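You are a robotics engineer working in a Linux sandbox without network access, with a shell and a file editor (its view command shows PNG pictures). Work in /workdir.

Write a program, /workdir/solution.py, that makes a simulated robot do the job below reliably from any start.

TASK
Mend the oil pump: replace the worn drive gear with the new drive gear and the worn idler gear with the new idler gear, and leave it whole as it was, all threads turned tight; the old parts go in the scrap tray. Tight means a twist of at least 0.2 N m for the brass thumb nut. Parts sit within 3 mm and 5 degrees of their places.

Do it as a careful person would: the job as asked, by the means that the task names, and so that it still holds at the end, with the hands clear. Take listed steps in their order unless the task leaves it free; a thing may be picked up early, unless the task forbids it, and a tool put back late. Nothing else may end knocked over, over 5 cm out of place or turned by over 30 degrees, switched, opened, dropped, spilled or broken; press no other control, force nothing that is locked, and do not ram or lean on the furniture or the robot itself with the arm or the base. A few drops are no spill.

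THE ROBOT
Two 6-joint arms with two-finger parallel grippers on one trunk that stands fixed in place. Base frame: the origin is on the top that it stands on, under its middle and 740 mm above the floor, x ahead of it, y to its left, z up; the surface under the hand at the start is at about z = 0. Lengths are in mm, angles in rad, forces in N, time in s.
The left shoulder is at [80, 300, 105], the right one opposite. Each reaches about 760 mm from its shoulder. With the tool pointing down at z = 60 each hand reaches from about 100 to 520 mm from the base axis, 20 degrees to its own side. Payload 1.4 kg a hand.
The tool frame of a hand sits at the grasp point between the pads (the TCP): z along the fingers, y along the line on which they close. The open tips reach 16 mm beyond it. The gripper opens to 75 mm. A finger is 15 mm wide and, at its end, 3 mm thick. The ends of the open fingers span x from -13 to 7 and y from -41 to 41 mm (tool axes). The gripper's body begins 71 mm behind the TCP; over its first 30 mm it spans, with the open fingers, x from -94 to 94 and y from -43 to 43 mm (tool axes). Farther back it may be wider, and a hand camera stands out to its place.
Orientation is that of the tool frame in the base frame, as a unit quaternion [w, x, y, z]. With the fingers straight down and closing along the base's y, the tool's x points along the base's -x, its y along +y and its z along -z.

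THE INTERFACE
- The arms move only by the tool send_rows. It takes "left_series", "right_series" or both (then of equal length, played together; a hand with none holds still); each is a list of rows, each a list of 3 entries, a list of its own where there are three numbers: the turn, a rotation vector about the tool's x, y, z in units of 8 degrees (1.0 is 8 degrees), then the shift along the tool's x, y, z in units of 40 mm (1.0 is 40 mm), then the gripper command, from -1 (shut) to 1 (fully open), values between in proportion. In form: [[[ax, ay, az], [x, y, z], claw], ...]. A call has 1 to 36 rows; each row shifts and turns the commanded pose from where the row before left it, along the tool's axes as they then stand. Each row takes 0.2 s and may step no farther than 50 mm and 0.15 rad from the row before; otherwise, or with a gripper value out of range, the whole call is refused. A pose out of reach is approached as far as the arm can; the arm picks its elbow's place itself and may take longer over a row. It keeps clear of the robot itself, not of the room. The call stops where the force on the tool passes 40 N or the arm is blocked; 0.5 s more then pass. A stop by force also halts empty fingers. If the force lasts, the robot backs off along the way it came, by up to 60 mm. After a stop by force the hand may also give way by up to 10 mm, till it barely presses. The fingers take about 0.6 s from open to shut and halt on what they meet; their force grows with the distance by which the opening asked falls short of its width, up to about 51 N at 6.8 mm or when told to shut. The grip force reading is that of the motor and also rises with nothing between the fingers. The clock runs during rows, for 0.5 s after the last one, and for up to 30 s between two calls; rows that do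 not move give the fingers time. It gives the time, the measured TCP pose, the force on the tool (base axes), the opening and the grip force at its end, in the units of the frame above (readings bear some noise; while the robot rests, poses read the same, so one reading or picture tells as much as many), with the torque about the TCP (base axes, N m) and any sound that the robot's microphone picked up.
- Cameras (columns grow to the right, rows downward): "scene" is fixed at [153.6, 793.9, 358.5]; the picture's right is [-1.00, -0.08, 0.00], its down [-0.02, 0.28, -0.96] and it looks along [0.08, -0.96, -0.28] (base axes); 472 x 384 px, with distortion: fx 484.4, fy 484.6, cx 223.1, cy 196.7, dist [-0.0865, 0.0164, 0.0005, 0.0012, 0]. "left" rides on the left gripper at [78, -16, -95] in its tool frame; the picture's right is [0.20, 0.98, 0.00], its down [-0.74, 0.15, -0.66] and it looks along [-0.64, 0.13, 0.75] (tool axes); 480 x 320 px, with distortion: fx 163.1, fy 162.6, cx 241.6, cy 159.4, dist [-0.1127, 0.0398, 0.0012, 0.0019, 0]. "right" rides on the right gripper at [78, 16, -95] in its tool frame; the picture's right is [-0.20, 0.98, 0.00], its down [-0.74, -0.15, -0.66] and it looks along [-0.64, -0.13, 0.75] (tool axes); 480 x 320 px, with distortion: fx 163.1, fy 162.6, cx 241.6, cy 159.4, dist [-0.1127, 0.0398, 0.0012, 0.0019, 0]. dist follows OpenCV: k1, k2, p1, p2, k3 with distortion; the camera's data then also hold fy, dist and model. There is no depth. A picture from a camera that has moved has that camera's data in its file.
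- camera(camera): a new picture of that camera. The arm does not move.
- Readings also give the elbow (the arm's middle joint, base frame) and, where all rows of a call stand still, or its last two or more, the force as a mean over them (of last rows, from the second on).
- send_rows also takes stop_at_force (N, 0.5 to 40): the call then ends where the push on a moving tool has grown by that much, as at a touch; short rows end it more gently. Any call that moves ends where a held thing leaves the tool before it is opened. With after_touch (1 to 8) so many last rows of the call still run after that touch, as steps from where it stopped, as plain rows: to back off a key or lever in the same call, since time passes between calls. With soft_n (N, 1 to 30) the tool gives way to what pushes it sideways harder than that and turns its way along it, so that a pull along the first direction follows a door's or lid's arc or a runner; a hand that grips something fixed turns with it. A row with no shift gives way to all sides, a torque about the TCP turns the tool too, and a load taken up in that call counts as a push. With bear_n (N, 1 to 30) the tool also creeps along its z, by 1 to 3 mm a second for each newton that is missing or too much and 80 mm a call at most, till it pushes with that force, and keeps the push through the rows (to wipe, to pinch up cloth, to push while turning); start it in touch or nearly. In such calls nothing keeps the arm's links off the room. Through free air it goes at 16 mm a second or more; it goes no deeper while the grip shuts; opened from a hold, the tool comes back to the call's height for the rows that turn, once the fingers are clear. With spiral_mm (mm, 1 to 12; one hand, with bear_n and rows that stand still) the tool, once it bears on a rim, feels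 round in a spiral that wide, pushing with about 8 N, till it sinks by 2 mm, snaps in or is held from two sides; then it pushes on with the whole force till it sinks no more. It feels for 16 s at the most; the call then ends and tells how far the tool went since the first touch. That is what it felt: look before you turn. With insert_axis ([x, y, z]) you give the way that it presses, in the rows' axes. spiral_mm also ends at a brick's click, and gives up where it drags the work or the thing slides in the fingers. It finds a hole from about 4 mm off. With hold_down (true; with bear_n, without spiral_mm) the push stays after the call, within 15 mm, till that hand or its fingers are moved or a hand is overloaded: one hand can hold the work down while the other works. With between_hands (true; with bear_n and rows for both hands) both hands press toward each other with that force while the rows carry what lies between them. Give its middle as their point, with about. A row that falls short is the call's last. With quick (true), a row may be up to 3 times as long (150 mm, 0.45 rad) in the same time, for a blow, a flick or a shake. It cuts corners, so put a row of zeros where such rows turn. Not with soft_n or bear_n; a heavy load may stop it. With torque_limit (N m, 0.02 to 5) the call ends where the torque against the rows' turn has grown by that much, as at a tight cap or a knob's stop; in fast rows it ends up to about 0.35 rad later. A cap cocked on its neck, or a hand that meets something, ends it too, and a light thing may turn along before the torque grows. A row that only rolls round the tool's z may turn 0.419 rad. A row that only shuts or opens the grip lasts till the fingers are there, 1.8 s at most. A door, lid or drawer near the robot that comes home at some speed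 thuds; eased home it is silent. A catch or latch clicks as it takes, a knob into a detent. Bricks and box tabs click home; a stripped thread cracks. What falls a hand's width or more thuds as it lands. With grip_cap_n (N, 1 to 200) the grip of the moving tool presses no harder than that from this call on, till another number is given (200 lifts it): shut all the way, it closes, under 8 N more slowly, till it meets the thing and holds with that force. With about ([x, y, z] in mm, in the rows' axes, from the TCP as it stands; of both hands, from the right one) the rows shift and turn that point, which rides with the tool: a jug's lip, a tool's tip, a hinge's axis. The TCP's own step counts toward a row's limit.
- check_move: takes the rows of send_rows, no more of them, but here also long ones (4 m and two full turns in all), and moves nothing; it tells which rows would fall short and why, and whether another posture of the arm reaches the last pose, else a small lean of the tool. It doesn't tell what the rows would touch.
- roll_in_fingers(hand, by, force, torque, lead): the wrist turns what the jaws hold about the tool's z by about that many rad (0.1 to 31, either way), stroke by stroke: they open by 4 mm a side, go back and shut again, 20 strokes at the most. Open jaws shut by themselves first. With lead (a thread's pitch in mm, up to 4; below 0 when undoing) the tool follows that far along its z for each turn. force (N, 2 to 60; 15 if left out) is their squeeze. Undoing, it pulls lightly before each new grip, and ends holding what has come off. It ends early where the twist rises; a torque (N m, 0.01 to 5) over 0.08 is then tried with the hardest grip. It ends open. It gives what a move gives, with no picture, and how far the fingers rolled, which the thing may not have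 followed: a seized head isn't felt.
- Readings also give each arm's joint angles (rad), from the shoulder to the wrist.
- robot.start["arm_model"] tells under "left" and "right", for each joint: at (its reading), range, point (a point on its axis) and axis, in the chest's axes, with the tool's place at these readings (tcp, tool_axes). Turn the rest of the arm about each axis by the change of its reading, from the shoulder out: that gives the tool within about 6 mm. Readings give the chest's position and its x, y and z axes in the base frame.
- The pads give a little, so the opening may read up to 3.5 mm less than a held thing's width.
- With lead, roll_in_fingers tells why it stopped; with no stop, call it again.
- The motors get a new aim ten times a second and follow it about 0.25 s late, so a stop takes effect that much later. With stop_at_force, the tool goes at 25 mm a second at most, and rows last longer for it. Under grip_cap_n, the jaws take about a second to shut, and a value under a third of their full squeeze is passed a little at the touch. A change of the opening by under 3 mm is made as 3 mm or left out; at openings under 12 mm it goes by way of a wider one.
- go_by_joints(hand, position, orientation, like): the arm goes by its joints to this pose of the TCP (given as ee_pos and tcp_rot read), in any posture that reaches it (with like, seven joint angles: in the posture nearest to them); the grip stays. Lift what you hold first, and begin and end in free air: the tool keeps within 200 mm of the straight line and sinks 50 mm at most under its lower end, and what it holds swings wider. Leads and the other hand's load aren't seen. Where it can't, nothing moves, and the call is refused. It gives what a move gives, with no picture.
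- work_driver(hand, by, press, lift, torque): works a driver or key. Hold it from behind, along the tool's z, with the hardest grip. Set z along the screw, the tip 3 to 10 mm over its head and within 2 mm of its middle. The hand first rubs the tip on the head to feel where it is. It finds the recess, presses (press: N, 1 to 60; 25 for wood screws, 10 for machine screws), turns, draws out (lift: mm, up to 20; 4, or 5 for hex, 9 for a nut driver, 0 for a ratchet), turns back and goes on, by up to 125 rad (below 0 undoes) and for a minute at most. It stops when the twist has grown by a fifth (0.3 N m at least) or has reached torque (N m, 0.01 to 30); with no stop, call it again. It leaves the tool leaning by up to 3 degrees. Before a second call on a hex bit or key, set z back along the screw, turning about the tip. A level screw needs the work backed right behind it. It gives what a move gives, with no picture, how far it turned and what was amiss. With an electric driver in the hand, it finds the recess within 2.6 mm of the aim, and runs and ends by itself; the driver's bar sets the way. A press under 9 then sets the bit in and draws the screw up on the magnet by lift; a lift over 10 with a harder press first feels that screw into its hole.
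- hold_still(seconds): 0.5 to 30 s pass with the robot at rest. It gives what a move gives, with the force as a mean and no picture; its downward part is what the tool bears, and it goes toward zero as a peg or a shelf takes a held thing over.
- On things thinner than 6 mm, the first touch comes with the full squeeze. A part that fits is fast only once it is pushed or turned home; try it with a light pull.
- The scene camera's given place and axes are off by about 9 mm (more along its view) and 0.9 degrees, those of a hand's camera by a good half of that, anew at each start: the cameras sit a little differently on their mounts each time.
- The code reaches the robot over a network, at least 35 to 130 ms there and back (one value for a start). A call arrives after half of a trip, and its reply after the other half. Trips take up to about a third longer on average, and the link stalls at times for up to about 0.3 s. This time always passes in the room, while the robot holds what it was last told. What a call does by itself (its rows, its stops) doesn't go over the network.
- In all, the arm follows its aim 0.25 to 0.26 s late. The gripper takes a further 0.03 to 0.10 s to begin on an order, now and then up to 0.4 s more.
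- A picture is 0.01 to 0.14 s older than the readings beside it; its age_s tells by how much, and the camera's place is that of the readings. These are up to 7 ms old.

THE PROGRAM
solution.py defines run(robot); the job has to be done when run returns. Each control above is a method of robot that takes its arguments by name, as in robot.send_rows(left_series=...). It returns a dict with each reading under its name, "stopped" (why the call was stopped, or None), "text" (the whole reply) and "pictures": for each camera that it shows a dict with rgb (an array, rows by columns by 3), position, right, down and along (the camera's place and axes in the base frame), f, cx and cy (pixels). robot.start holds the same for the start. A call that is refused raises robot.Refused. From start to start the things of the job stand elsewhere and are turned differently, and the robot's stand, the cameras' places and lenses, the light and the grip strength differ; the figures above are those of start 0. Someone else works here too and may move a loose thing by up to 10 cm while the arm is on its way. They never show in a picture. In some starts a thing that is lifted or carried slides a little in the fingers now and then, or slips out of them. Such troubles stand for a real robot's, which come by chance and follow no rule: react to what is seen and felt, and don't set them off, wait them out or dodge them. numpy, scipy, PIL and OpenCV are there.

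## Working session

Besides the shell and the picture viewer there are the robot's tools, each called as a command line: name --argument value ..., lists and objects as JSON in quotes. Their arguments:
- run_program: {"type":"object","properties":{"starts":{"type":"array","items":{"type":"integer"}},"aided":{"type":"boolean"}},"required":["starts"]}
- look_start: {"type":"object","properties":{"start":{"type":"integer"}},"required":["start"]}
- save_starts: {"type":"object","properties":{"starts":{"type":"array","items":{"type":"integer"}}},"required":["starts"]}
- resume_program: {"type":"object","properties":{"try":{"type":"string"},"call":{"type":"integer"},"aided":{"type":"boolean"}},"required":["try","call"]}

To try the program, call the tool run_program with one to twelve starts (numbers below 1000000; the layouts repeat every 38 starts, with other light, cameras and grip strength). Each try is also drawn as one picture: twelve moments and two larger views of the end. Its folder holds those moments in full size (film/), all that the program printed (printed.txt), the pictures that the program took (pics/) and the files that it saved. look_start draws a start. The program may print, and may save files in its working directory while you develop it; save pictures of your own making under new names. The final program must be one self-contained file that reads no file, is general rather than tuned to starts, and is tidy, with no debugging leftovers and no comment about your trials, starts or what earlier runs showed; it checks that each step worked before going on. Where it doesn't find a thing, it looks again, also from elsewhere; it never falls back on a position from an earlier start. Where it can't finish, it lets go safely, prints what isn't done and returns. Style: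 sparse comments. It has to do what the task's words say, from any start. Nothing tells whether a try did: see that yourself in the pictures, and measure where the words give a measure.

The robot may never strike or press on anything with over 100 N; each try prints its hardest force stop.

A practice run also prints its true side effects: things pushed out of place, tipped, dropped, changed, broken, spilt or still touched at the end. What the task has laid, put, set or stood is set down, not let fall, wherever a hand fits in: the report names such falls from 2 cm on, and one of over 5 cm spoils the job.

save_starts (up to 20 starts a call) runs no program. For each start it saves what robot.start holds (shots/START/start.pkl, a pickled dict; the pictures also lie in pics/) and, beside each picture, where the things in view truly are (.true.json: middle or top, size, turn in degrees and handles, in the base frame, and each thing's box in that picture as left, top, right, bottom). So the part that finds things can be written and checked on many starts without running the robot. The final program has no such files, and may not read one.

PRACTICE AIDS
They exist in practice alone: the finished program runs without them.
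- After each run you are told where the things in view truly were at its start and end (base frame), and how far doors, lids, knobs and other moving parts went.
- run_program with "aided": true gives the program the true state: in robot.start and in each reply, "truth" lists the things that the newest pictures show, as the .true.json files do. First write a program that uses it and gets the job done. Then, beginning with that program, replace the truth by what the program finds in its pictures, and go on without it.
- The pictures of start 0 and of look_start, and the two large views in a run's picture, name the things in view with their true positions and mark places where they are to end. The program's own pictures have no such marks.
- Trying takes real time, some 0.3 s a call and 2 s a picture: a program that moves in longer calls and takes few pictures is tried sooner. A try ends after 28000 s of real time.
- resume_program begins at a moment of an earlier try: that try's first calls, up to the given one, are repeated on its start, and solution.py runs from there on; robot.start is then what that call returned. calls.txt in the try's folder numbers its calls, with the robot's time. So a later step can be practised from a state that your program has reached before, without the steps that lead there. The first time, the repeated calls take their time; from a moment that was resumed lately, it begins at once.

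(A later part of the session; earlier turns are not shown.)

run_program --starts '[76,77,78,81,84,85,86,88]' --aided true

```text
start 76: the program ran to its end; ended at 2076 s after 910 calls; force stops 0; side effects: none; picture: runs/045_start76/film.png
truly, at the start (base frame, mm): new drive gear middle [261.0, 268.0, 34.0], turned -5.0 degrees; new idler gear middle [192.0, -234.0, 25.0], turned -59.0 degrees; pump cover middle [270.0, -100.0, 79.0], turned -90.0 degrees; brass thumb nut middle [270.0, -38.0, 95.0], turned -90.0 degrees; brass thumb nut middle [270.0, -162.0, 95.0], turned -90.0 degrees; worn drive gear middle [270.0, -84.0, 69.0], turned -90.0 degrees; scrap tray middle [203.0, -424.0, 15.0], turned -101.0 degrees; leaflet middle [521.0, -12.0, 133.0], turned -102.0 degrees
truly, at the end (base frame, mm): new drive gear middle [270.0, -84.0, 69.0], turned 162.0 degrees; pump cover middle [271.0, -100.0, 79.0], turned -90.0 degrees; brass thumb nut middle [270.0, -38.0, 95.0], turned 61.0 degrees; brass thumb nut middle [270.0, -162.0, 95.0], turned 45.0 degrees; worn drive gear middle [178.0, -451.0, 38.0], turned 108.0 degrees; worn idler gear middle [225.0, -400.0, 29.0], turned -105.0 degrees; scrap tray top [203.0, -424.0, 4.0], turned -101.0 degrees; scrap tray middle [203.0, -424.0, 15.0], turned -101.0 degrees; exhaust valve box middle [10.0, -500.0, 14.0], turned -96.0 degrees
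Trying to unscrew a thumb nut: the fingers did not close on the nut
Trying to unscrew a thumb nut: the fingers did not close on the thumb nut
Trying to fit the new drive gear: the new drive gear is not where it was
Trying to fit the new drive gear: cannot bring the fingers round the new drive gear
Trying to fit the new drive gear: the new drive gear is not where it was
Trying to fit the new drive gear: the new drive gear is stuck
Trying to fit the new drive gear: the new drive gear is not where it was
The pump is mended.
sim 2075.7 calls 910 pics 161 cpu 140

start 77: the program ran to its end; ended at 875 s after 450 calls; force stops 0; side effects: none; picture: runs/045_start77/film.png
truly, at the start (base frame, mm): new drive gear middle [348.0, 29.0, 34.0], turned -93.0 degrees; new idler gear middle [347.0, -171.0, 25.0], turned -96.0 degrees; pump cover middle [270.0, -100.0, 79.0], turned -90.0 degrees; brass thumb nut middle [270.0, -38.0, 95.0], turned -90.0 degrees; brass thumb nut middle [270.0, -162.0, 95.0], turned -90.0 degrees; worn drive gear middle [270.0, -84.0, 69.0], turned -90.0 degrees; scrap tray top [233.0, -331.0, 4.0], turned -60.0 degrees; scrap tray middle [233.0, -331.0, 15.0], turned -60.0 degrees; leaflet middle [545.0, 32.0, 133.0], turned -109.0 degrees
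truly, at the end (base frame, mm): new drive gear middle [270.0, -84.0, 69.0], turned -89.0 degrees; new idler gear middle [270.0, -116.0, 60.0], turned -36.0 degrees; pump cover middle [270.0, -100.0, 79.0], turned -90.0 degrees; brass thumb nut middle [270.0, -38.0, 95.0], turned -25.0 degrees; brass thumb nut middle [270.0, -162.0, 95.0], turned 18.0 degrees; worn drive gear middle [234.0, -368.0, 38.0], turned 137.0 degrees; worn idler gear middle [236.0, -296.0, 29.0], turned 21.0 degrees; scrap tray top [233.0, -331.0, 4.0], turned -60.0 degrees; scrap tray middle [233.0, -331.0, 15.0], turned -60.0 degrees; exhaust valve box middle [10.0, -500.0, 14.0], turned -96.0 degrees
The pump is mended.
sim 874.8 calls 450 pics 101 cpu 40

start 78: the program ran to its end; ended at 2135 s after 901 calls; force stops 1, the hardest at 40 N; side effects: none; picture: runs/045_start78/film.png
truly, at the start (base frame, mm): new drive gear middle [85.0, 141.0, 34.0], turned 33.0 degrees; new idler gear middle [96.0, -9.0, 25.0], turned 140.0 degrees; pump cover middle [170.0, -150.0, 79.0], turned -90.0 degrees; brass thumb nut middle [170.0, -88.0, 95.0], turned -90.0 degrees; brass thumb nut middle [170.0, -212.0, 95.0], turned -90.0 degrees; worn drive gear middle [170.0, -134.0, 69.0], turned -90.0 degrees; scrap tray top [272.0, -419.0, 4.0], turned -53.0 degrees; scrap tray middle [272.0, -419.0, 15.0], turned -53.0 degrees; leaflet middle [408.0, -43.0, 133.0], turned -84.0 degrees
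truly, at the end (base frame, mm): new drive gear middle [170.0, -134.0, 69.0], turned 89.0 degrees; pump cover middle [170.0, -150.0, 79.0], turned -90.0 degrees; brass thumb nut middle [170.0, -88.0, 95.0], turned -5.0 degrees; brass thumb nut middle [110.0, -217.0, 12.0], turned 0.0 degrees; worn drive gear middle [241.0, -407.0, 38.0], turned 175.0 degrees; worn idler gear middle [306.0, -434.0, 29.0], turned -54.0 degrees; scrap tray top [272.0, -419.0, 4.0], turned -53.0 degrees; scrap tray middle [272.0, -419.0, 15.0], turned -53.0 degrees; exhaust valve box middle [-90.0, -550.0, 14.0], turned -96.0 degrees
Trying to unscrew a thumb nut: the right arm was stopped: stopped in row 1 (right hand): the force on the tool passed its limit at 40 N (the readings are from after the stop); the commanded pose is now the measured one
Trying to unscrew a thumb nut: the fingers did not close on the thumb nut
Trying to screw a thumb nut tight: cannot reach the thumb nut
Trying to screw a thumb nut tight: cannot reach the thumb nut
Trying to screw a thumb nut tight: cannot reach the thumb nut
Trying to screw a thumb nut tight: cannot reach the thumb nut
Trying to screw a thumb nut tight: cannot reach the thumb nut
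Trying to screw a thumb nut tight: cannot reach the thumb nut
Trying to screw a thumb nut tight: cannot reach the thumb nut
Trying to screw a thumb nut tight: cannot reach the thumb nut
Not done: screw a thumb nut tight; see that the pump is whole
sim 2135.1 calls 901 pics 154 cpu 273

start 81: the program ran to its end; ended at 931 s after 463 calls; force stops 0; side effects: none; picture: runs/045_start81/film.png
truly, at the start (base frame, mm): new drive gear middle [436.0, 199.0, 34.0], turned -85.0 degrees; new idler gear middle [208.0, -112.0, 25.0], turned 48.0 degrees; pump cover middle [320.0, -150.0, 79.0], turned -90.0 degrees; brass thumb nut middle [320.0, -88.0, 95.0], turned -90.0 degrees; brass thumb nut middle [320.0, -212.0, 95.0], turned -90.0 degrees; worn drive gear middle [320.0, -134.0, 69.0], turned -90.0 degrees; scrap tray top [252.0, -371.0, 4.0], turned -120.0 degrees; scrap tray middle [252.0, -371.0, 15.0], turned -120.0 degrees; leaflet middle [572.0, -133.0, 133.0], turned -70.0 degrees; exhaust valve box middle [60.0, -550.0, 14.0], turned -96.0 degrees
truly, at the end (base frame, mm): new drive gear middle [320.0, -134.0, 69.0], turned -125.0 degrees; new idler gear middle [320.0, -166.0, 60.0], turned 71.0 degrees; pump cover middle [321.0, -150.0, 79.0], turned -90.0 degrees; brass thumb nut middle [320.0, -212.0, 95.0], turned 20.0 degrees; worn drive gear middle [224.0, -390.0, 38.0], turned -143.0 degrees; worn idler gear middle [284.0, -356.0, 29.0], turned 3.0 degrees; scrap tray top [252.0, -371.0, 4.0], turned -120.0 degrees; scrap tray middle [252.0, -371.0, 15.0], turned -120.0 degrees; exhaust valve box middle [60.0, -550.0, 14.0], turned -96.0 degrees
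Trying to take the cover off: the cover slipped out
The pump is mended.
sim 930.9 calls 463 pics 105 cpu 34

start 84: the program ran to its end; ended at 998 s after 513 calls; force stops 0; side effects: none; picture: runs/045_start84/film.png
truly, at the start (base frame, mm): new drive gear middle [318.0, 149.0, 39.0], turned 36.0 degrees; new idler gear middle [305.0, -190.0, 33.0], turned -163.0 degrees; pump cover middle [270.0, -100.0, 79.0], turned -90.0 degrees; brass thumb nut middle [270.0, -38.0, 95.0], turned -90.0 degrees; brass thumb nut middle [270.0, -162.0, 95.0], turned -90.0 degrees; worn drive gear middle [270.0, -84.0, 69.0], turned -90.0 degrees; scrap tray top [227.0, -405.0, 4.0], turned -73.0 degrees; scrap tray middle [227.0, -405.0, 15.0], turned -73.0 degrees; leaflet middle [574.0, -116.0, 133.0], turned -78.0 degrees
truly, at the end (base frame, mm): new drive gear middle [270.0, -84.0, 69.0], turned -18.0 degrees; new idler gear middle [270.0, -116.0, 60.0], turned 0.0 degrees; pump cover middle [270.0, -100.0, 79.0], turned -90.0 degrees; brass thumb nut middle [270.0, -38.0, 95.0], turned -70.0 degrees; worn drive gear middle [201.0, -385.0, 38.0], turned 124.0 degrees; worn idler gear middle [253.0, -430.0, 29.0], turned -62.0 degrees; scrap tray top [227.0, -405.0, 4.0], turned -73.0 degrees; scrap tray middle [227.0, -405.0, 15.0], turned -73.0 degrees; exhaust valve box middle [10.0, -500.0, 14.0], turned -96.0 degrees
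Trying to unscrew a thumb nut: the right arm was stopped: stopped in row 13 (right hand): the held thing left the tool; the commanded pose is now the measured one
Trying to screw a thumb nut tight: the thumb nut is not where it was
The pump is mended.
sim 997.9 calls 513 pics 107 cpu 31

start 85: the program ran to its end; ended at 1089 s after 505 calls; force stops 0; side effects: none; picture: runs/045_start85/film.png
truly, at the start (base frame, mm): new drive gear middle [262.0, 120.0, 34.0], turned -112.0 degrees; new idler gear middle [387.0, 12.0, 25.0], turned -4.0 degrees; pump cover middle [320.0, -100.0, 79.0], turned -90.0 degrees; brass thumb nut middle [320.0, -38.0, 95.0], turned -90.0 degrees; brass thumb nut middle [320.0, -162.0, 95.0], turned -90.0 degrees; worn drive gear middle [320.0, -84.0, 69.0], turned -90.0 degrees; scrap tray top [243.0, -336.0, 4.0], turned -83.0 degrees; scrap tray middle [243.0, -336.0, 15.0], turned -83.0 degrees; leaflet middle [578.0, -108.0, 133.0], turned -76.0 degrees; exhaust valve box middle [60.0, -500.0, 14.0], turned -96.0 degrees
truly, at the end (base frame, mm): new drive gear middle [320.0, -84.0, 69.0], turned -126.0 degrees; new idler gear middle [320.0, -116.0, 60.0], turned 71.0 degrees; pump cover middle [321.0, -100.0, 79.0], turned -90.0 degrees; brass thumb nut middle [320.0, -38.0, 95.0], turned -158.0 degrees; brass thumb nut middle [320.0, -162.0, 95.0], turned 0.0 degrees; worn drive gear middle [229.0, -369.0, 38.0], turned 132.0 degrees; worn idler gear middle [259.0, -304.0, 29.0], turned 17.0 degrees; scrap tray top [243.0, -336.0, 4.0], turned -83.0 degrees; scrap tray middle [243.0, -336.0, 15.0], turned -83.0 degrees; exhaust valve box middle [60.0, -500.0, 14.0], turned -96.0 degrees
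The pump is mended.
sim 1089.4 calls 505 pics 110 cpu 94

start 86: the program ran to its end; ended at 861 s after 434 calls; force stops 0; side effects: none; picture: runs/045_start86/film.png
truly, at the start (base frame, mm): new drive gear middle [370.0, 206.0, 34.0], turned 101.0 degrees; new idler gear middle [149.0, 178.0, 25.0], turned -138.0 degrees; pump cover middle [220.0, 0.0, 79.0], turned -90.0 degrees; brass thumb nut middle [220.0, 62.0, 95.0], turned -90.0 degrees; brass thumb nut middle [220.0, -62.0, 95.0], turned -90.0 degrees; worn drive gear middle [220.0, 16.0, 69.0], turned -90.0 degrees; scrap tray top [274.0, -277.0, 4.0], turned -121.0 degrees; scrap tray middle [274.0, -277.0, 15.0], turned -121.0 degrees; leaflet middle [558.0, -73.0, 133.0], turned -92.0 degrees
truly, at the end (base frame, mm): new drive gear middle [220.0, 16.0, 69.0], turned 55.0 degrees; pump cover middle [220.0, -1.0, 79.0], turned -90.0 degrees; brass thumb nut middle [220.0, 62.0, 95.0], turned -22.0 degrees; brass thumb nut middle [220.0, -62.0, 95.0], turned -3.0 degrees; worn drive gear middle [243.0, -295.0, 38.0], turned -155.0 degrees; worn idler gear middle [304.0, -261.0, 29.0], turned -86.0 degrees; scrap tray middle [274.0, -277.0, 15.0], turned -121.0 degrees; exhaust valve box middle [-40.0, -400.0, 14.0], turned -96.0 degrees
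The pump is mended.
sim 860.5 calls 434 pics 95 cpu 28

start 88: the program ran to its end; ended at 1158 s after 548 calls; force stops 0; side effects: none; picture: runs/045_start88/film.png
truly, at the start (base frame, mm): new drive gear middle [125.0, 30.0, 19.0], turned 7.0 degrees; new idler gear middle [112.0, -80.0, 25.0], turned -165.0 degrees; pump cover middle [170.0, -100.0, 79.0], turned -90.0 degrees; brass thumb nut middle [170.0, -38.0, 95.0], turned -90.0 degrees; brass thumb nut middle [170.0, -162.0, 95.0], turned -90.0 degrees; worn drive gear middle [170.0, -84.0, 69.0], turned -90.0 degrees; scrap tray top [228.0, -403.0, 4.0], turned -69.0 degrees; scrap tray middle [228.0, -403.0, 15.0], turned -69.0 degrees; leaflet middle [411.0, -69.0, 133.0], turned -87.0 degrees
truly, at the end (base frame, mm): new drive gear middle [170.0, -84.0, 69.0], turned -90.0 degrees; new idler gear middle [170.0, -116.0, 60.0], turned 179.0 degrees; pump cover middle [170.0, -100.0, 79.0], turned -90.0 degrees; brass thumb nut middle [170.0, -38.0, 95.0], turned -33.0 degrees; brass thumb nut middle [170.0, -162.0, 95.0], turned 36.0 degrees; worn drive gear middle [237.0, -369.0, 38.0], turned 138.0 degrees; worn idler gear middle [223.0, -439.0, 29.0], turned 159.0 degrees; scrap tray top [228.0, -403.0, 4.0], turned -69.0 degrees; scrap tray middle [228.0, -403.0, 15.0], turned -69.0 degrees; exhaust valve box middle [-90.0, -500.0, 14.0], turned -96.0 degrees; leaflet middle [411.0, -69.0, 133.0], turned -87.0 degrees
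Trying to take the cover off: the cover slipped out
The pump is mended.
sim 1157.5 calls 548 pics 128 cpu 91
```

```bash
cd /workdir; cat tools/lg.py; python3 tools/lg.py 045_start78 "STEP unscrew" 75 | cut -c1-230
```

```text
import sys,re,glob
run=sys.argv[1];pat=sys.argv[2] if len(sys.argv)>2 else '';n=int(sys.argv[3]) if len(sys.argv)>3 else 40;skip=sys.argv[4] if len(sys.argv)>4 else '  pump #|stroke|pull False'
L=open(glob.glob(f'/workdir/runs/{run}/log.txt')[0]).read().split('\n')
i=next((k for k,l in enumerate(L) if re.search(pat,l)),len(L))
out=[re.sub(r'np\.float64\(([^)]*)\)',r'\1',l) for l in L[i:] if not re.search(skip,l)]
for l in out[:n]: print(re.sub(r'\[ ','[',re.sub(' +',' ',l))[:210])
[76 168] STEP unscrew a thumb nut
[86 185] closed thumb nut 26.5 [-0.3 0.2 -0.2]
[113 264] pull True 128.0 [-0.2 -1. -2.1]
[115 266] held #31 0.75 0.77 0.77 0.47 [-4.8 -0.3 25.9] d [-1.1 -0.4 -0.6 -0.1 0.2 -0. ] at [174.3 -81. 120. -0.2 0.3 1.7] w 26.7 T[169.0, -91.0] z122.0 y28.0 t1
[115 266] put right (array([288. , -248. , 0. , -0. , -0. , 138.7]), 0)
[118 277] held #32 0.85 0.85 0.40 [-4.8 -0.4 25.6] d [0. -0.1 -0.3 -0. -0.2 -0. ] at [285.8 -247.4 37.1 -0.1 0. 138.8] w 26.7 T[277.0, -258.0] z43.0 y165.0 t1
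[121 282] let go [287.1 -248.4 -5.9 -0.3 -0.1 138.5] [-0.4 -1.7 9.8]
[125 286] sight #33 thumb nut 0.94 0.94 0.59 [286.9 -248.4 -5.8 -0.3 0. 138.5] d [-0.2 0.4 0.1] T[279.0, -259.0] z0.0 y165.0 t0
[125 286] STEP unscrew a thumb nut
[135 304] closed thumb nut 26.7 [0.2 0.3 -1.1]
[421 866] STOP right [182.2 -205.3 94.7 1.1 -0.3 168.9] [-0.7 -1.2 0.6] [0.02, -0.01, 0.02] : [4.538, 0.0] | heard: thud | stops so far: 1, the hardest at 40 N | stopped in row 1 (right hand): the force on the 
[421 866] PRINT Trying to unscrew a thumb nut: the right arm was stopped: stopped in row 1 (right hand): the force on the tool passed its limit at 40 N (the readings are from after the stop); the commanded pose
[432 879] PRINT Trying to unscrew a thumb nut: the fingers did not close on the thumb nut
[441 899] search_pump #41 thumb nut lost 0.23 T[110.0, -217.0] z-4.0 y0.0 t49
[466 956] judge #48 thumb nut [120. -208. 0.] 2 0.2s spare 0.18 [0.57 0.28 0.64 0.37 0.69 0.28 0.57 0.77 0.7 ] [142. -224. -1.] tilt 175 [2.09 0.83 2.09 0.83]
[466 956] judge #48 thumb nut [120. -208. 0.] 11 2.8s spare 0.24 [0.84 0.55 0.73 0.43 0.79 0.49 0.84 0.75 0.79] [119. -209. 11.] tilt 47 [2.2 1.57 2.2 1.57]
[466 956] FOUND [('thumb nut', array([119., -209., 11.]), 47, 'NoneType', 'T[110.0, -217.0] z-4.0 y0.0 t49')]
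[466 956] STEP take the cover off
[466 956] choose cover ('right', 0.0, 0.0, 54.0, 0, 0) 0.5s
[476 978] closed cover 53.5 [0.4 0.1 -0.2]
[478 980] held #52 0.65 [-0.8 -0.1 18.4] d [-0.2 -0.1 0. -0.1 -0.2 0.4] at [178.7 -138.4 103.7 -0. -0.4 1.5] w 53.5 T[171.0, -148.0] z104.0 y-91.0 t0
[478 980] put right (array([156. , -488. , 0. , 0. , -0. , -127.5]), 0)
[480 986] held #53 0.58 0.58 0.30 0.29 [-1. -0.1 18.6] d [-0.1 -0. 0.2 0. -0.1 -0.1] at [154.2 -486.1 35.3 0.6 0.5 -127.8] w 53.5 T[138.0, -498.0] z37.0 y140.0 t1
[482 990] let go [156.9 -489.1 -2.7 -0.1 0.5 -127.4] [1.5 0.4 6.8]
[486 994] sight #54 cover 0.56 [156.8 -489.5 -3.3 0.1 0.5 -127.5] d [0. -0.3 -1. ] T[141.0, -501.0] z0.0 y140.0 t0
[486 994] STEP scrap the worn drive gear
[486 994] choose worn drive gear ('right', 1.18, 0.0, 11.0, 0, 0) 0.5s
[495 1008] closed worn drive gear 11.1 [0.7 -0.3 0.5]
[497 1010] held #58 0.54 [-1.2 -0. 53.5] d [-1. -0. 0.3 -0.1 -1. 1.2] at [179.1 -121.9 75.2 -0.3 -1.1 18.4] w 11.1 T[171.0, -132.0] z75.0 y-92.0 t0
[499 1015] sight #59 scrap tray 0.95 [284.4 -406.5 -9.7 0.6 0. -51.6] d [-4.3 -0.8 -2.3] T[272.0, -419.0] z0.0 y-53.0 t0
[499 1015] put right (array([251.7, -394.2, -5.4, -0. , -0. , -75.3]), 0)
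[501 1018] held #60 0.60 [-1.6 -0.1 53.7] d [-0.4 -0.1 0.2 -0.1 -0.4 0.5] at [253.8 -394. 28.9 -0.6 0.1 -75.7] w 11.1 T[241.0, -407.0] z32.0 y175.0 t1
[503 1021] let go [253.4 -395.2 0.1 -0.5 0.2 -75.3] [2.7 0.8 16.4]
[507 1026] sight #61 worn drive gear 0.64 [253.1 -394.9 0.3 -0.4 0.5 -74.9] d [-0.4 -0.1 -0.3] T[241.0, -407.0] z4.0 y175.0 t0
[507 1026] STEP scrap the worn idler gear
[507 1026] choose worn idler gear ('right', 5.5, 0.0, 11.0, 0, 0) 0.7s
[516 1037] closed worn idler gear 10.8 [-0.3 0.6 -0.3]
[518 1040] held #65 0.56 [-1.7 0.1 52.5] d [-0.5 0. 0.1 -0. -0.3 1.5] at [178.4 -156.8 75.5 -0.1 0.3 0.4] w 10.8 T[170.0, -166.0] z76.0 y-74.0 t0
[520 1044] sight #66 scrap tray 0.95 [285.6 -405.2 -7.6 0.5 0.2 -51.1] d [1.2 1.4 2.2] T[272.0, -419.0] z0.0 y-53.0 t0
[520 1044] put right (array([318.5, -417.2, -3.8, -0. , -0. , 20.6]), 0)
[522 1047] held #67 0.63 [-1.9 0. 52.7] d [-0.2 -0. 0.1 -0. -0.2 0.4] at [316.9 -417.7 28. 0.1 -0.1 19.9] w 10.8 T[303.0, -433.0] z30.0 y-54.0 t1
[524 1050] let go [320.9 -418.1 1.4 -0.6 0.1 20.6] [1.7 -1.3 13.6]
[528 1054] sight #68 worn idler gear 0.63 [319.9 -419.7 3.1 -0.7 0.2 20.1] d [-0.5 -0.8 1.1] T[306.0, -434.0] z4.0 y-54.0 t0
[528 1054] STEP fit the new drive gear
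[528 1054] choose new drive gear ('left', 3.93, 0.2, 11.0, 0, 0) 0.7s
[533 1070] sight #69 new drive gear 0.55 [83.4 136.2 -7.3 0.5 1.7 -1. ] d [2.5 -4.3 1. ] T[85.0, 141.0] z0.0 y33.0 t0
[536 1072] sight #70 new drive gear 0.56 [82.5 137.2 -8.3 0.4 1.9 -1.3] d [-0.9 1. -1. ] T[85.0, 141.0] z0.0 y33.0 t0
[540 1077] sight #71 new drive gear 0.50 [82.3 138.2 -9.1 0.6 2. -1.6] d [-0.2 1. -0.8] T[85.0, 141.0] z0.0 y33.0 t0
[541 1078] closed new drive gear 11.1 [1. -1.5 1.7]
[543 1080] held #72 0.59 [6.5 0.4 53.9] d [-1.2 -0.3 0.1 0. -0.4 -1.1] at [83.3 137.9 25.7 1. 2.1 -0.4] w 11.1 T[85.0, 142.0] z35.0 y33.0 t1
[543 1080] sort False [array([1.25, 0. , 0.12, -0.11]), array([-0.16, -0.24, 0.11, -0.15])]
[545 1085] held #73 0.55 [6.6 0.3 53.7] d [0.1 -0.1 -0.2 -0. 0.2 -0.1] at [162.5 -115.1 110.2 -1.5 3.4 56.4] w 11.1 T[157.0, -124.0] z110.0 y89.0 t3
[548 1088] held #74 0.18 0.44 0.15 0.18 [6.8 0.3 53.6] d [0.2 0. -0.1 -0.1 0.1 -0.2] at [172.9 -125.2 83.6 -0.7 1.7 56.9] w 11.1 T[168.0, -135.0] z84.0 y89.0 t2
[550 1090] held #75 0.52 [6.9 0.3 53.4] d [0.2 -0. -0.3 -0.1 0. -0.1] at [174.6 -127.1 69.2 -0.1 5.2 56.5] w 11.1 T[171.0, -135.0] z68.0 y89.0 t5
[552 1093] press [0. -5.8 23.5 -0.2 6.3 53.9] [1.3 -5.1 0.9]
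[553 1095] press [1.1 -0.3 19.5 0. 6.5 53.7] [0.7 -4.8 -0.2]
[554 1098] press [-1.2 0.4 12.6 0. 0. 53.8] [-0.4 4.3 -3. ]
[555 1100] press [1.6 0.1 0.6 -0.2 1. 54.2] [1.1 -4.5 3.1]
[557 1101] held #76 0.57 [7. 0.3 53.4] d [0.1 -0. 0. -0. -0.3 0.5] at [174.7 -123.1 35. -0.3 1.1 56.1] w 11.1 T[171.0, -134.0] z35.0 y89.0 t1
[557 1101] let go [174.7 -123.1 35. -0.3 1.1 56.1] [-0.8 -0.1 -2.4]
[560 1105] STEP fit the new idler gear
[560 1105] choose new idler gear ('right', 1.57, 0.0, 11.0, 0, 0) 0.7s
[564 1120] sight #77 new idler gear 0.35 [95.4 3.3 2.2 0.9 -1.8 -0.9] d [-4.9 -0.1 -0. ] T[96.0, -9.0] z0.0 y140.0 t0
[567 1122] sight #78 new idler gear 0.35 [94.2 3.3 2.9 0.8 -1.8 -0.3] d [-1.2 0. 0.7] T[96.0, -9.0] z0.0 y140.0 t0
[571 1127] sight #79 new idler gear 0.40 [93.4 3.3 2.9 0.7 -1.8 -0.5] d [-0.8 0.1 0. ] T[96.0, -9.0] z0.0 y140.0 t0
[572 1128] closed new idler gear 10.8 [0.6 1.4 -0.4]
[574 1130] held #80 0.11 0.46 0.06 0.09 [-1.6 0.1 51.9] d [0.2 -0.4 -0.4 -0.1 0.3 -0. ] at [96.1 3.7 36.5 0.7 -1.6 -0.5] w 10.8 T[97.0, -7.0] z33.0 y141.0 t1
[574 1130] sort False [array([1.25, 0. , 0.12, -0.11]), array([-0.4 , -0.23, 0.32, 0.01])]
[576 1134] held #81 0.13 0.48 0.25 0.24 [-1.5 -0. 51.8] d [0.1 -0.1 -0.1 0. 0.3 0.2] at [172.8 -154.1 112.9 -1.9 -2.5 2.9] w 10.8 T[165.0, -167.0] z114.0 y144.0 t3
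[579 1137] held #82 0.15 0.47 0.11 0.23 [-1.4 -0. 51.8] d [0.2 0. -0.1 0.1 0.1 -0.1] at [177. -152.6 84.2 -0.3 -0.5 3.4] w 10.8 T[171.0, -165.0] z86.0 y145.0 t1
[581 1139] held #83 0.11 0.43 0.09 0.22 [-1.3 0. 51.7] d [0.1 0. -0. 0.1 0.1 -0.3] at [176.4 -151.3 74.7 -0.2 -6. 3.4] w 10.8 T[170.0, -167.0] z75.0 y144.0 t6
[583 1142] press [0.3 6.5 22. -0.2 -6.4 0.7] [0. -0.8 0.2]
[584 1144] press [0.5 0.4 22.6 -0.2 -6.8 1. ] [-0.6 3.2 2.4]
[585 1146] press [-0.2 -0.3 14.7 0.1 -0.5 0.5] [0.1 -2.1 -2.7]
[586 1148] press [0.3 1.4 -2.5 0. -0.5 0.4] [-0.1 2.6 9.6]
```

View /workdir/runs/045_start78/film.png

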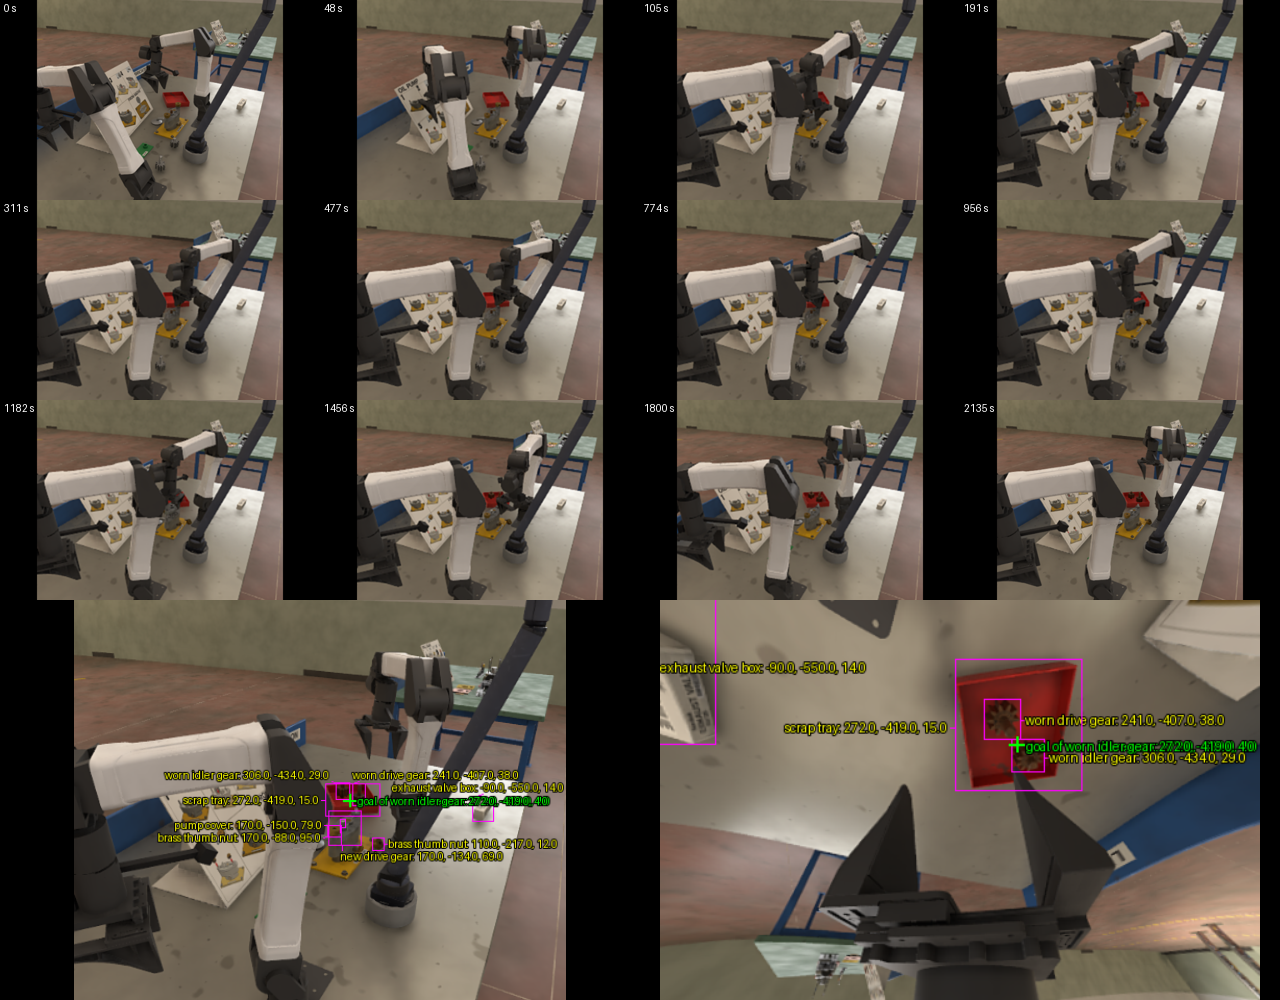

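```bash
cd /workdir && awk '/\[125 286\] STEP/,/\[432 879\]/' runs/045_start78/log.txt | cut -c1-150 | awk 'NR<14 || NR%7==0' ; awk '/\[125 286\] STEP/,/\[432 879\]/' runs/045_start78/log.txt | tail -12 | cut -c1-150; echo; grep -h "strokes" runs/04[1-5]*/log.txt | awk '{$1="";$2=""; print}' | tr -d '[]' | awk '{print $2, int(($4-$3)*10+.5)/10}' | sort | uniq -c | sort -k3 -n | tr '\n' ';'
```

```text
[125 286] STEP unscrew a thumb nut
[125 286]   strokes left [0. 0.]
[125 286]   strokes right [1.1 2.9]
[129 298]   pump #34 0.81 [-0.6  0.8 -0.2  0.3  0.3 -0.1]
[132 301]   pump #35 0.79 [ 0.1  0.7  0.1  0.1 -0.   0.1]
[134 303]   pump #36 0.77 [ 0.4  0.2  0.1  0.  -0.1 -0. ]
[135 304]  closed thumb nut 26.7 [ 0.2  0.3 -1.1]
[136 306]    stroke end -0.07 [ 0.3 -1.6  1.3] grip 59.8 26.5 z 87.4 T[170.0, -212.0] z88.0 y-43.0 t0
[138 311]    stroke end -0.05 [-0.3 -0.7  0.2] grip 59.8 26.5 z 87.7 T[170.0, -212.0] z88.0 y48.0 t0
[140 315]    stroke end -0.08 [ 0.2 -1.   0.2] grip 60.0 26.7 z 88.1 T[170.0, -212.0] z88.0 y144.0 t0
[142 320]    stroke end -0.04 [ 0.  -2.1  0.5] grip 60.5 26.7 z 88.5 T[170.0, -212.0] z89.0 y-117.0 t0
[144 325]    stroke end -0.05 [ 0.8 -2.5 -0.3] grip 60.2 26.2 z 88.8 T[170.0, -212.0] z89.0 y-21.0 t0
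[146 329]    stroke end -0.04 [-0.9 -1.8  0. ] grip 60.1 26.2 z 89.2 T[170.0, -212.0] z89.0 y73.0 t0
[148 334]    stroke end -0.04 [-0.1 -2.4 -0.3] grip 59.4 26.2 z 89.5 T[170.0, -212.0] z90.0 y163.0 t0
[162 368]    stroke end -0.08 [ 0.6 -1.9 -0.4] grip 60.9 26.7 z 92.0 T[170.0, -212.0] z92.0 y108.0 t0
[173 390]    stroke end -0.01 [ 0.4 -2.  -4.7] grip 60.5 26.2 z 93.5 T[170.0, -212.0] z93.0 y132.0 t0
[185 413]   pull False 110.9 [ 0.6 -1.2 -4. ]
[194 430]    stroke end -0.15 [ 0.4 -0.3 -2.8] grip 60.0 26.5 z 95.5 T[170.0, -212.0] z95.0 y-27.0 t0
[206 453]   pull False 112.2 [ 0.3 -1.4 -1.6]
[215 471]    stroke end -0.03 [-0.6 -1.1 -2.5] grip 60.0 26.5 z 95.5 T[170.0, -212.0] z96.0 y-76.0 t1
[227 494]   pull False 108.8 [-0.1 -0.6 -2.1]
[236 511]    stroke end 0.04 [-0.5  0.2 -1.2] grip 59.7 26.5 z 95.5 T[170.0, -214.0] z99.0 y-137.0 t2
[248 534]   pull False 110.1 [-0.6 -0.4 -1.5]
[257 552]    stroke end 0.02 [ 2.4 -0.8 -1.2] grip 60.2 26.5 z 95.5 T[170.0, -212.0] z96.0 y-174.0 t2
[269 575]   pull False 106.6 [ 0.8 -1.6  0.3]
[278 592]    stroke end 0.0 [-1.6 -0.7 -1.6] grip 58.8 26.7 z 95.5 T[170.0, -212.0] z96.0 y140.0 t1
[290 615]   pull False 105.3 [-0.4  0.2 -1. ]
[299 632]    stroke end 0.04 [-1.2  0.3 -0.8] grip 59.9 26.2 z 95.5 T[170.0, -212.0] z97.0 y72.0 t2
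[311 656]   pull False 102.8 [-0.6  0.3 -1.7]
[320 673]    stroke end 0.01 [-0.7 -0.6 -0.2] grip 59.9 26.2 z 95.5 T[170.0, -212.0] z96.0 y8.0 t1
[332 696]   pull False 102.2 [-0.3 -0.6 -0.3]
[341 714]    stroke end 0.03 [ 2.6 -0.3  0.2] grip 60.0 25.9 z 95.5 T[169.0, -212.0] z98.0 y-53.0 t1
[353 737]   pull False 100.3 [-0.1 -0.8  1.1]
[362 754]    stroke end 0.03 [ 0.7 -1.8  4.2] grip 60.1 25.4 z 95.5 T[170.0, -212.0] z95.0 y-107.0 t1
[374 777]   pull False 96.1 [ 1.  -0.1  1.4]
[383 795]    stroke end 0.04 [ 1.  -0.5  4.1] grip 59.7 25.7 z 95.5 T[170.0, -212.0] z95.0 y-161.0 t2
[395 818]   pull False 94.7 [ 1.4 -0.8  4.7]
[404 836]    stroke end 0.03 [ 1.1 -1.5  3.1] grip 60.0 25.9 z 95.5 T[170.0, -212.0] z95.0 y146.0 t1
[416 859]   pull False 93.9 [-0.4 -0.5  7.6]
[423 869]   strokes right [1.3 2.9]
[416 859]   pull False 93.9 [-0.4 -0.5  7.6]
[416 859]    stroke end 0.06 [-0.4 -0.5  7.6] grip 60.2 25.1 z 95.5 T[170.0, -212.0] z96.0 y132.0 t1
[419 865]   pull False 96.9 [-2.3 -0.2  9.2]
[419 865]    stroke end 0.07 [-2.3 -0.2  9.2] grip 59.9 25.7 z 95.5 T[166.0, -212.0] z100.0 y-154.0 t0
[421 866]    STOP right [ 182.2 -205.3   94.7    1.1   -0.3  168.9] [-0.7 -1.2  0.6] [0.02, -0.01, 0.02] : [4.538, 0.0] | heard: thud | stops so far: 
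[421 866] PRINT Trying to unscrew a thumb nut: the right arm was stopped: stopped in row 1 (right hand): the force on the tool passed its limit at 40 
[423 869]   strokes left [0. 0.]
[423 869]   strokes right [1.3 2.9]
[426 874]   pump #37 0.68 [-0.7 -0.7 -0.7 -0.2  0.2  0.1]
[429 876]   pump #38 0.65 [ 0.4  0.4  0.2  0.2 -0.1 -0.1]
[431 878]   pump #39 0.66 [-0.1  0.2  0.1  0.1  0.   0. ]
[432 879] PRINT Trying to unscrew a thumb nut: the fingers did not close on the thumb nut

      8 right 0;     42 left 0;      1 left 0.2;      3 right 0.6;      5 left 0.6;      5 right 0.8;      6 left 0.8;      6 left 1;      5 left 1.2;      2 left 1.6;      7 right 1.6;     11 right 1.8;     84 left 3.6;    183 right 3.6;
```

```bash
cd /workdir && python3 tools/lg.py 045_start76 "STEP unscrew" 22 | cut -c1-200; echo ....; python3 tools/lg.py 045_start76 "STEP fit the new drive" 62 | cut -c1-200
```

```text
[68 151] STEP unscrew a thumb nut
[80 179] closed thumb nut 26.6 [-0.8 -0.3 -0.6]
[315 829] PRINT Trying to unscrew a thumb nut: the fingers did not close on the nut
[326 843] PRINT Trying to unscrew a thumb nut: the fingers did not close on the thumb nut
[334 855] search_pump #32 thumb nut lost 0.10 T[270.0, -162.0] z87.0 y-90.0 t0
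[357 911] judge #39 thumb nut [272. -160. 83.] 2 0.2s spare 0.40 [0.89 0.53 0.9 0.53 0.93 0.56 0.89 0.88 0.93] [271. -160. 96.] tilt 1 [2.45 1.79 2.45 1.79]
[366 928] judge #42 thumb nut [412. 4. 0.] 2 0.2s spare 0.23 [0.76 0.5 0.68 0.54 0.75 0.55 0.76 0.68 0.76] [409. 1. 15.] tilt 2 [1.97 1.74 1.97 1.74]
[366 928] judge #42 thumb nut [412. 4. 0.] 11 2.4s spare 0.34 [0.88 0.71 0.92 0.59 0.87 0.58 0.88 0.92 0.87] [410. 4. 15.] tilt 45 [2.48 2.02 2.48 2.02]
[366 928] FOUND [('thumb nut', array([410., 4., 15.]), 45, 'NoneType', 'T[413.0, -1.0] z-8.0 y-105.0 t46')]
[366 928] STEP unscrew a thumb nut
[375 942] closed thumb nut 26.3 [0.2 0.2 -0.7]
[402 1027] pull True 122.4 [-0.1 -1.1 -2.5]
[404 1028] held #46 0.79 0.79 0.47 [-3.3 -0.3 20.9] d [0.1 -0.2 0. -0.1 0. -0. ] at [270.3 -161.9 119.3 -0. -0.2 0.2] w 26.9 T[269.0, -163.0] z121.0 y31.0 t1
[404 1028] put right (array([152. , -100. , 0. , -0. , 0. , -38.4]), 0)
[406 1033] held #47 0.71 0.74 0.74 0.50 [-3.4 -0.3 20.9] d [-0.1 -0. 0. 0. -0. 0. ] at [150.8 -103.2 34.8 0.5 0.3 -38.5] w 26.9 T[150.0, -105.0] z35.0 y-8.0 t2
[408 1037] let go [151.8 -100.1 -0.9 0.1 -0.1 -38.6] [-0.9 0.5 12.4]
[412 1041] sight #48 thumb nut 0.96 0.96 0.57 [152. -100.5 -0. 0.1 -0.1 -38.5] d [0.2 -0.3 0.1] T[151.0, -102.0] z0.0 y-8.0 t0
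[412 1041] STEP take the cover off
[412 1041] choose cover ('right', 0.0, 0.0, 54.0, 0, 0) 0.8s
[421 1052] closed cover 53.5 [0.3 0.2 -0.7]
[423 1055] held #52 0.70 [-0.6 -0.1 18.2] d [0.1 -0.1 0.4 0. -0.3 -0.1] at [272.3 -98.5 102.9 -0.1 -0.5 0.2] w 53.5 T[271.0, -99.0] z103.0 y-90.0 t0
[423 1055] put right (array([364., -308., 0., -0., -0., -117.]), 0)
....
[474 1137] STEP fit the new drive gear
[474 1137] choose new drive gear ('left', 3.14, 0.6, 11.0, 0, 0) 3.0s
[478 1150] sight #69 new drive gear 0.35 [214.5 305.2 13. 39. -42. -45.4] d [-8.2 -3.4 -2.9] T[242.0, 283.0] z-7.0 y42.0 t90
[481 1153] sight #70 new drive gear 0.36 [209.8 301.5 8.5 38. -42.8 -45.6] d [-4.7 -3.6 -4.5] T[231.0, 273.0] z0.0 y42.0 t90
[491 1169] sight #71 new drive gear 0.00 0.00 0.04 [209.8 301.5 8.5 38. -42.8 -45.6] d [0. 0. 0.] T[221.0, 278.0] z-8.0 y48.0 t90
[491 1169] PRINT Trying to fit the new drive gear: the new drive gear is not where it was
[516 1219] judge #78 new drive gear [212. 288. 0.] 1 0.4s spare -0.23 [0. 0.14 0.05] [216. 290. 23.] tilt 2 [-0.32 -0.31 -0.26 -0.24]
[516 1219] judge #78 new drive gear [212. 288. 0.] 12 10.1s spare 0.13 [0.44 0.47 0.45] [216. 285. 13.] tilt 90 [0.41 -0.65 -0.14 -0.35]
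[516 1219] FOUND [('new drive gear', array([216., 285., 13.]), 90, 'NoneType', 'T[221.0, 278.0] z-8.0 y48.0 t90')]
[516 1219] choose new drive gear ('right', 3.14, 0.6, 11.0, 0.35, 0) 5.9s
[520 1250] sight #79 new drive gear 0.40 [187.7 303.5 13. 43.3 -37.5 -28.3] d [-11.9 4. 0.2] T[221.0, 278.0] z-8.0 y48.0 t90
[523 1252] sight #80 new drive gear 0.30 0.37 [185.5 307. 15.3 43.3 -37.5 -17.3] d [-2.1 3.6 2.3] T[219.0, 279.0] z-8.0 y45.0 t90
[533 1271] sight #81 new drive gear 0.36 [185.7 307.4 16.1 41.7 -39.2 -16.9] d [0.1 0.4 0.8] T[219.0, 279.0] z-8.0 y45.0 t90
[543 1288] sight #82 new drive gear 0.37 [184.6 308.4 16.5 39.3 -41.6 -22. ] d [-1.1 1. 0.4] T[216.0, 282.0] z-8.0 y42.0 t90
[553 1305] sight #83 new drive gear 0.21 0.18 0.21 [183.3 309. 15.8 39.1 -41.7 -35.2] d [-1.2 0.6 -0.7] T[216.0, 283.0] z-8.0 y42.0 t90
[553 1305] PRINT Trying to fit the new drive gear: cannot bring the fingers round the new drive gear
[555 1309] choose new drive gear ('left', 3.14, 0.7, 11.0, 0, 0) 4.9s
[559 1329] sight #84 new drive gear 0.32 0.40 [190.7 309. 14.6 39.8 -41. -18.6] d [7.4 0.1 -1.2] T[216.0, 283.0] z-8.0 y42.0 t90
[562 1332] sight #85 new drive gear 0.34 0.31 0.39 [193.2 311.2 15.8 39.5 -41.4 -28.4] d [2.4 2.2 1.1] T[216.0, 283.0] z-8.0 y42.0 t90
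[572 1348] sight #86 new drive gear 0.14 0.09 0.15 [193.2 311.2 15.8 39.5 -41.4 -28.4] d [0. 0. 0.] T[213.0, 287.0] z-7.0 y46.0 t90
[572 1348] PRINT Trying to fit the new drive gear: the new drive gear is not where it was
[596 1407] judge #93 new drive gear [216. 312. 0.] 1 0.4s spare -0.28 [0.06 0.06 -0.02] [215. 300. 17.] tilt 4 [-0.44 -0.36 -0.22 -0.29]
[596 1407] judge #93 new drive gear [216. 312. 0.] 12 10.3s spare 0.13 [0.39 0.51 0.46] [214. 307. 12.] tilt 89 [0.43 -0.77 -0.05 -0.38]
[596 1407] FOUND [('new drive gear', array([214., 307., 12.]), 89, 'NoneType', 'T[220.0, 295.0] z0.0 y48.0 t90')]
[596 1407] choose new drive gear ('right', 0.0, 0.8, 11.0, 0.35, 0) 3.8s
[601 1442] sight #94 new drive gear 0.52 [190.5 324.5 28.2 42.1 -38.9 -23.5] d [-7.4 2.3 16.8] T[220.0, 295.0] z0.0 y48.0 t90
[604 1444] sight #95 new drive gear 0.58 [187.5 325.3 28.7 42.7 -38.2 -22.8] d [-3. 0.8 0.4] T[220.0, 295.0] z0.0 y48.0 t90
[606 1446] sight #96 new drive gear 0.53 [188.2 325.7 28.7 42.3 -38.7 -23.5] d [0.7 0.4 -0. ] T[220.0, 296.0] z0.0 y48.0 t90
[607 1447] closed new drive gear 11.2 [-1.4 -1.3 -0.9]
[608 1450] let go [186.1 319. 60.4 42.3 -38.7 -25. ] [0.6 1.8 -2.3]
[611 1454] PRINT Trying to fit the new drive gear: the new drive gear is stuck
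[613 1457] choose new drive gear ('right', 3.14, 0.7, 11.0, 0.35, 0) 4.9s
[616 1470] sight #97 new drive gear 0.01 -0.04 -0.01 [186.1 318.7 59.3 42.2 -38.7 -25.2] d [0. 0. 0.] T[370.0, 383.0] z-4.0 y-148.0 t90
[616 1470] PRINT Trying to fit the new drive gear: the new drive gear is not where it was
[640 1528] judge #104 new drive gear [368. 396. 0.] 1 0.4s spare -0.25 [0. 0.09 0.07] [376. 392. 21.] tilt 1 [-0.43 -0.28 -0.31 -0.28]
[640 1528] judge #104 new drive gear [368. 396. 0.] 12 8.5s spare 0.01 [0.54 0.34 0.27] [369. 394. 14.] tilt 91 [0.24 -0.62 -0.27 -0.31]
[649 1555] judge #107 new drive gear [364. 400. 0.] 1 0.3s spare -0.28 [0.03 0.07 -0.01] [367. 397. 12.] tilt 2 [-0.61 -0.37 -0.28 -0.21]
[649 1555] judge #107 new drive gear [364. 400. 0.] 12 8.9s spare 0.15 [0.51 0.45 0.43] [369. 392. 17.] tilt 90 [0.46 -0.64 -0.19 -0.36]
[649 1555] FOUND [('new drive gear', array([369., 392., 17.]), 90, 'NoneType', 'T[370.0, 383.0] z-4.0 y-148.0 t90')]
[649 1555] choose new drive gear ('left', 3.14, 0.6, 11.0, 0, 0) 3.2s
[653 1579] sight #108 new drive gear 0.51 [355.6 413. 16.6 29.9 -48.9 -58.9] d [-2. 2.2 -0.1] T[370.0, 383.0] z-4.0 y-148.0 t90
[656 1581] sight #109 new drive gear 0.57 [355.2 413.3 17.7 30.1 -48.7 -58.4] d [-0.4 0.3 1.1] T[370.0, 383.0] z-4.0 y-148.0 t90
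[660 1586] sight #110 new drive gear 0.53 [354.7 413.3 18. 29.9 -48.8 -58.4] d [-0.4 0. 0.3] T[370.0, 385.0] z-4.0 y-148.0 t90
[661 1587] closed new drive gear 11.2 [2.3 -0.7 -2.4]
[663 1590] held #111 0.50 [39.8 -0.1 29.3] d [-0. -0.2 0. -0.1 -0.3 -0.4] at [358.2 413.4 55.3 30.3 -48.6 -56.9] w 11.2 T[373.0, 385.0] z33.0 y-148.0 t89
[663 1590] put left (array([152., 4., 0., -0., 0., -98.]), 0)
[665 1596] held #112 0.52 [39.8 -0.1 29.2] d [0. -0. -0. -0. -0.5 0.1] at [148.4 10.5 28.7 1.3 -1.5 -97.7] w 11.2 T[150.0, 11.0] z27.0 y155.0 t2
[667 1600] let go [153.1 -3. -0.4 -0.2 1.5 -98.5] [-0.7 2.3 4.4]
[671 1604] sight #113 new drive gear 0.68 [153.4 -4.7 1.2 0.3 1.6 -97.1] d [0.1 -1.3 1.1] T[155.0, -3.0] z0.0 y155.0 t0
[671 1604] choose new drive gear ('right', 1.18, 0.0, 11.0, 0, 0) 0.7s
[675 1618] sight #114 new drive gear 0.52 [156.3 -2.6 2.4 0.3 1.5 -97.4] d [2.9 2.1 1.2] T[155.0, -3.0] z0.0 y155.0 t0
[678 1621] sight #115 new drive gear 0.42 [154.3 -1.6 2. 0.3 1.4 -97. ] d [-1.9 1.1 -0.4] T[155.0, -3.0] z0.0 y155.0 t0
[682 1626] sight #116 new drive gear 0.52 [154.5 -1.3 1.5 0.3 1.3 -96.8] d [0.2 0.3 -0.5] T[155.0, -3.0] z0.0 y155.0 t0
[683 1627] closed new drive gear 11.2 [0.8 0.3 0.4]
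[685 1630] held #117 0.56 [0.6 -0.4 53. ] d [-0.1 -0.1 -0.1 -0.2 -1.3 0.3] at [155.7 -0.5 34.4 0.2 0.1 -97.1] w 11.2 T[156.0, -2.0] z33.0 y155.0 t0
[685 1630] sort False [array([2.17, -1.06, 0.02, -0.72]), array([-0.28, -0.32, -0.04, -0.19])]
[687 1633] held #118 0.54 [0.2 -0.4 52.9] d [-0.4 0. -0.1 -0.3 -0.7 0. ] at [275.7 -80.2 111.6 -1.5 -2.1 -90.3] w 11.2 T[273.0, -83.0] z112.0 y162.0 t2
[690 1635] held #119 0.52 [0.1 -0.2 52.7] d [-0.1 0.2 -0.2 -0.2 -0.4 0.1] at [273.6 -81.9 83.1 -0.1 -0.9 -90.4] w 11.2 T[272.0, -84.0] z84.0 y162.0 t0
[692 1637] held #120 0.52 [0. -0.1 52.5] d [-0.1 0.1 -0.1 -0.1 -0.2 0.1] at [270.9 -84.9 71.2 0.2 5.1 -89.8] w 11.2 T[270.0, -83.0] z70.0 y162.0 t6
[696 1643] press [1.2 -2.7 22. -0.3 5.4 -89.9] [1.3 2.8 -1.4]
[697 1644] press [-0.7 0.7 21.9 -0. 5.9 -90.1] [-2.1 -2.7 -3.8]
[698 1646] press [1.1 2.9 12.8 0.2 -0.3 -90. ] [2.2 2.2 -0.8]
```

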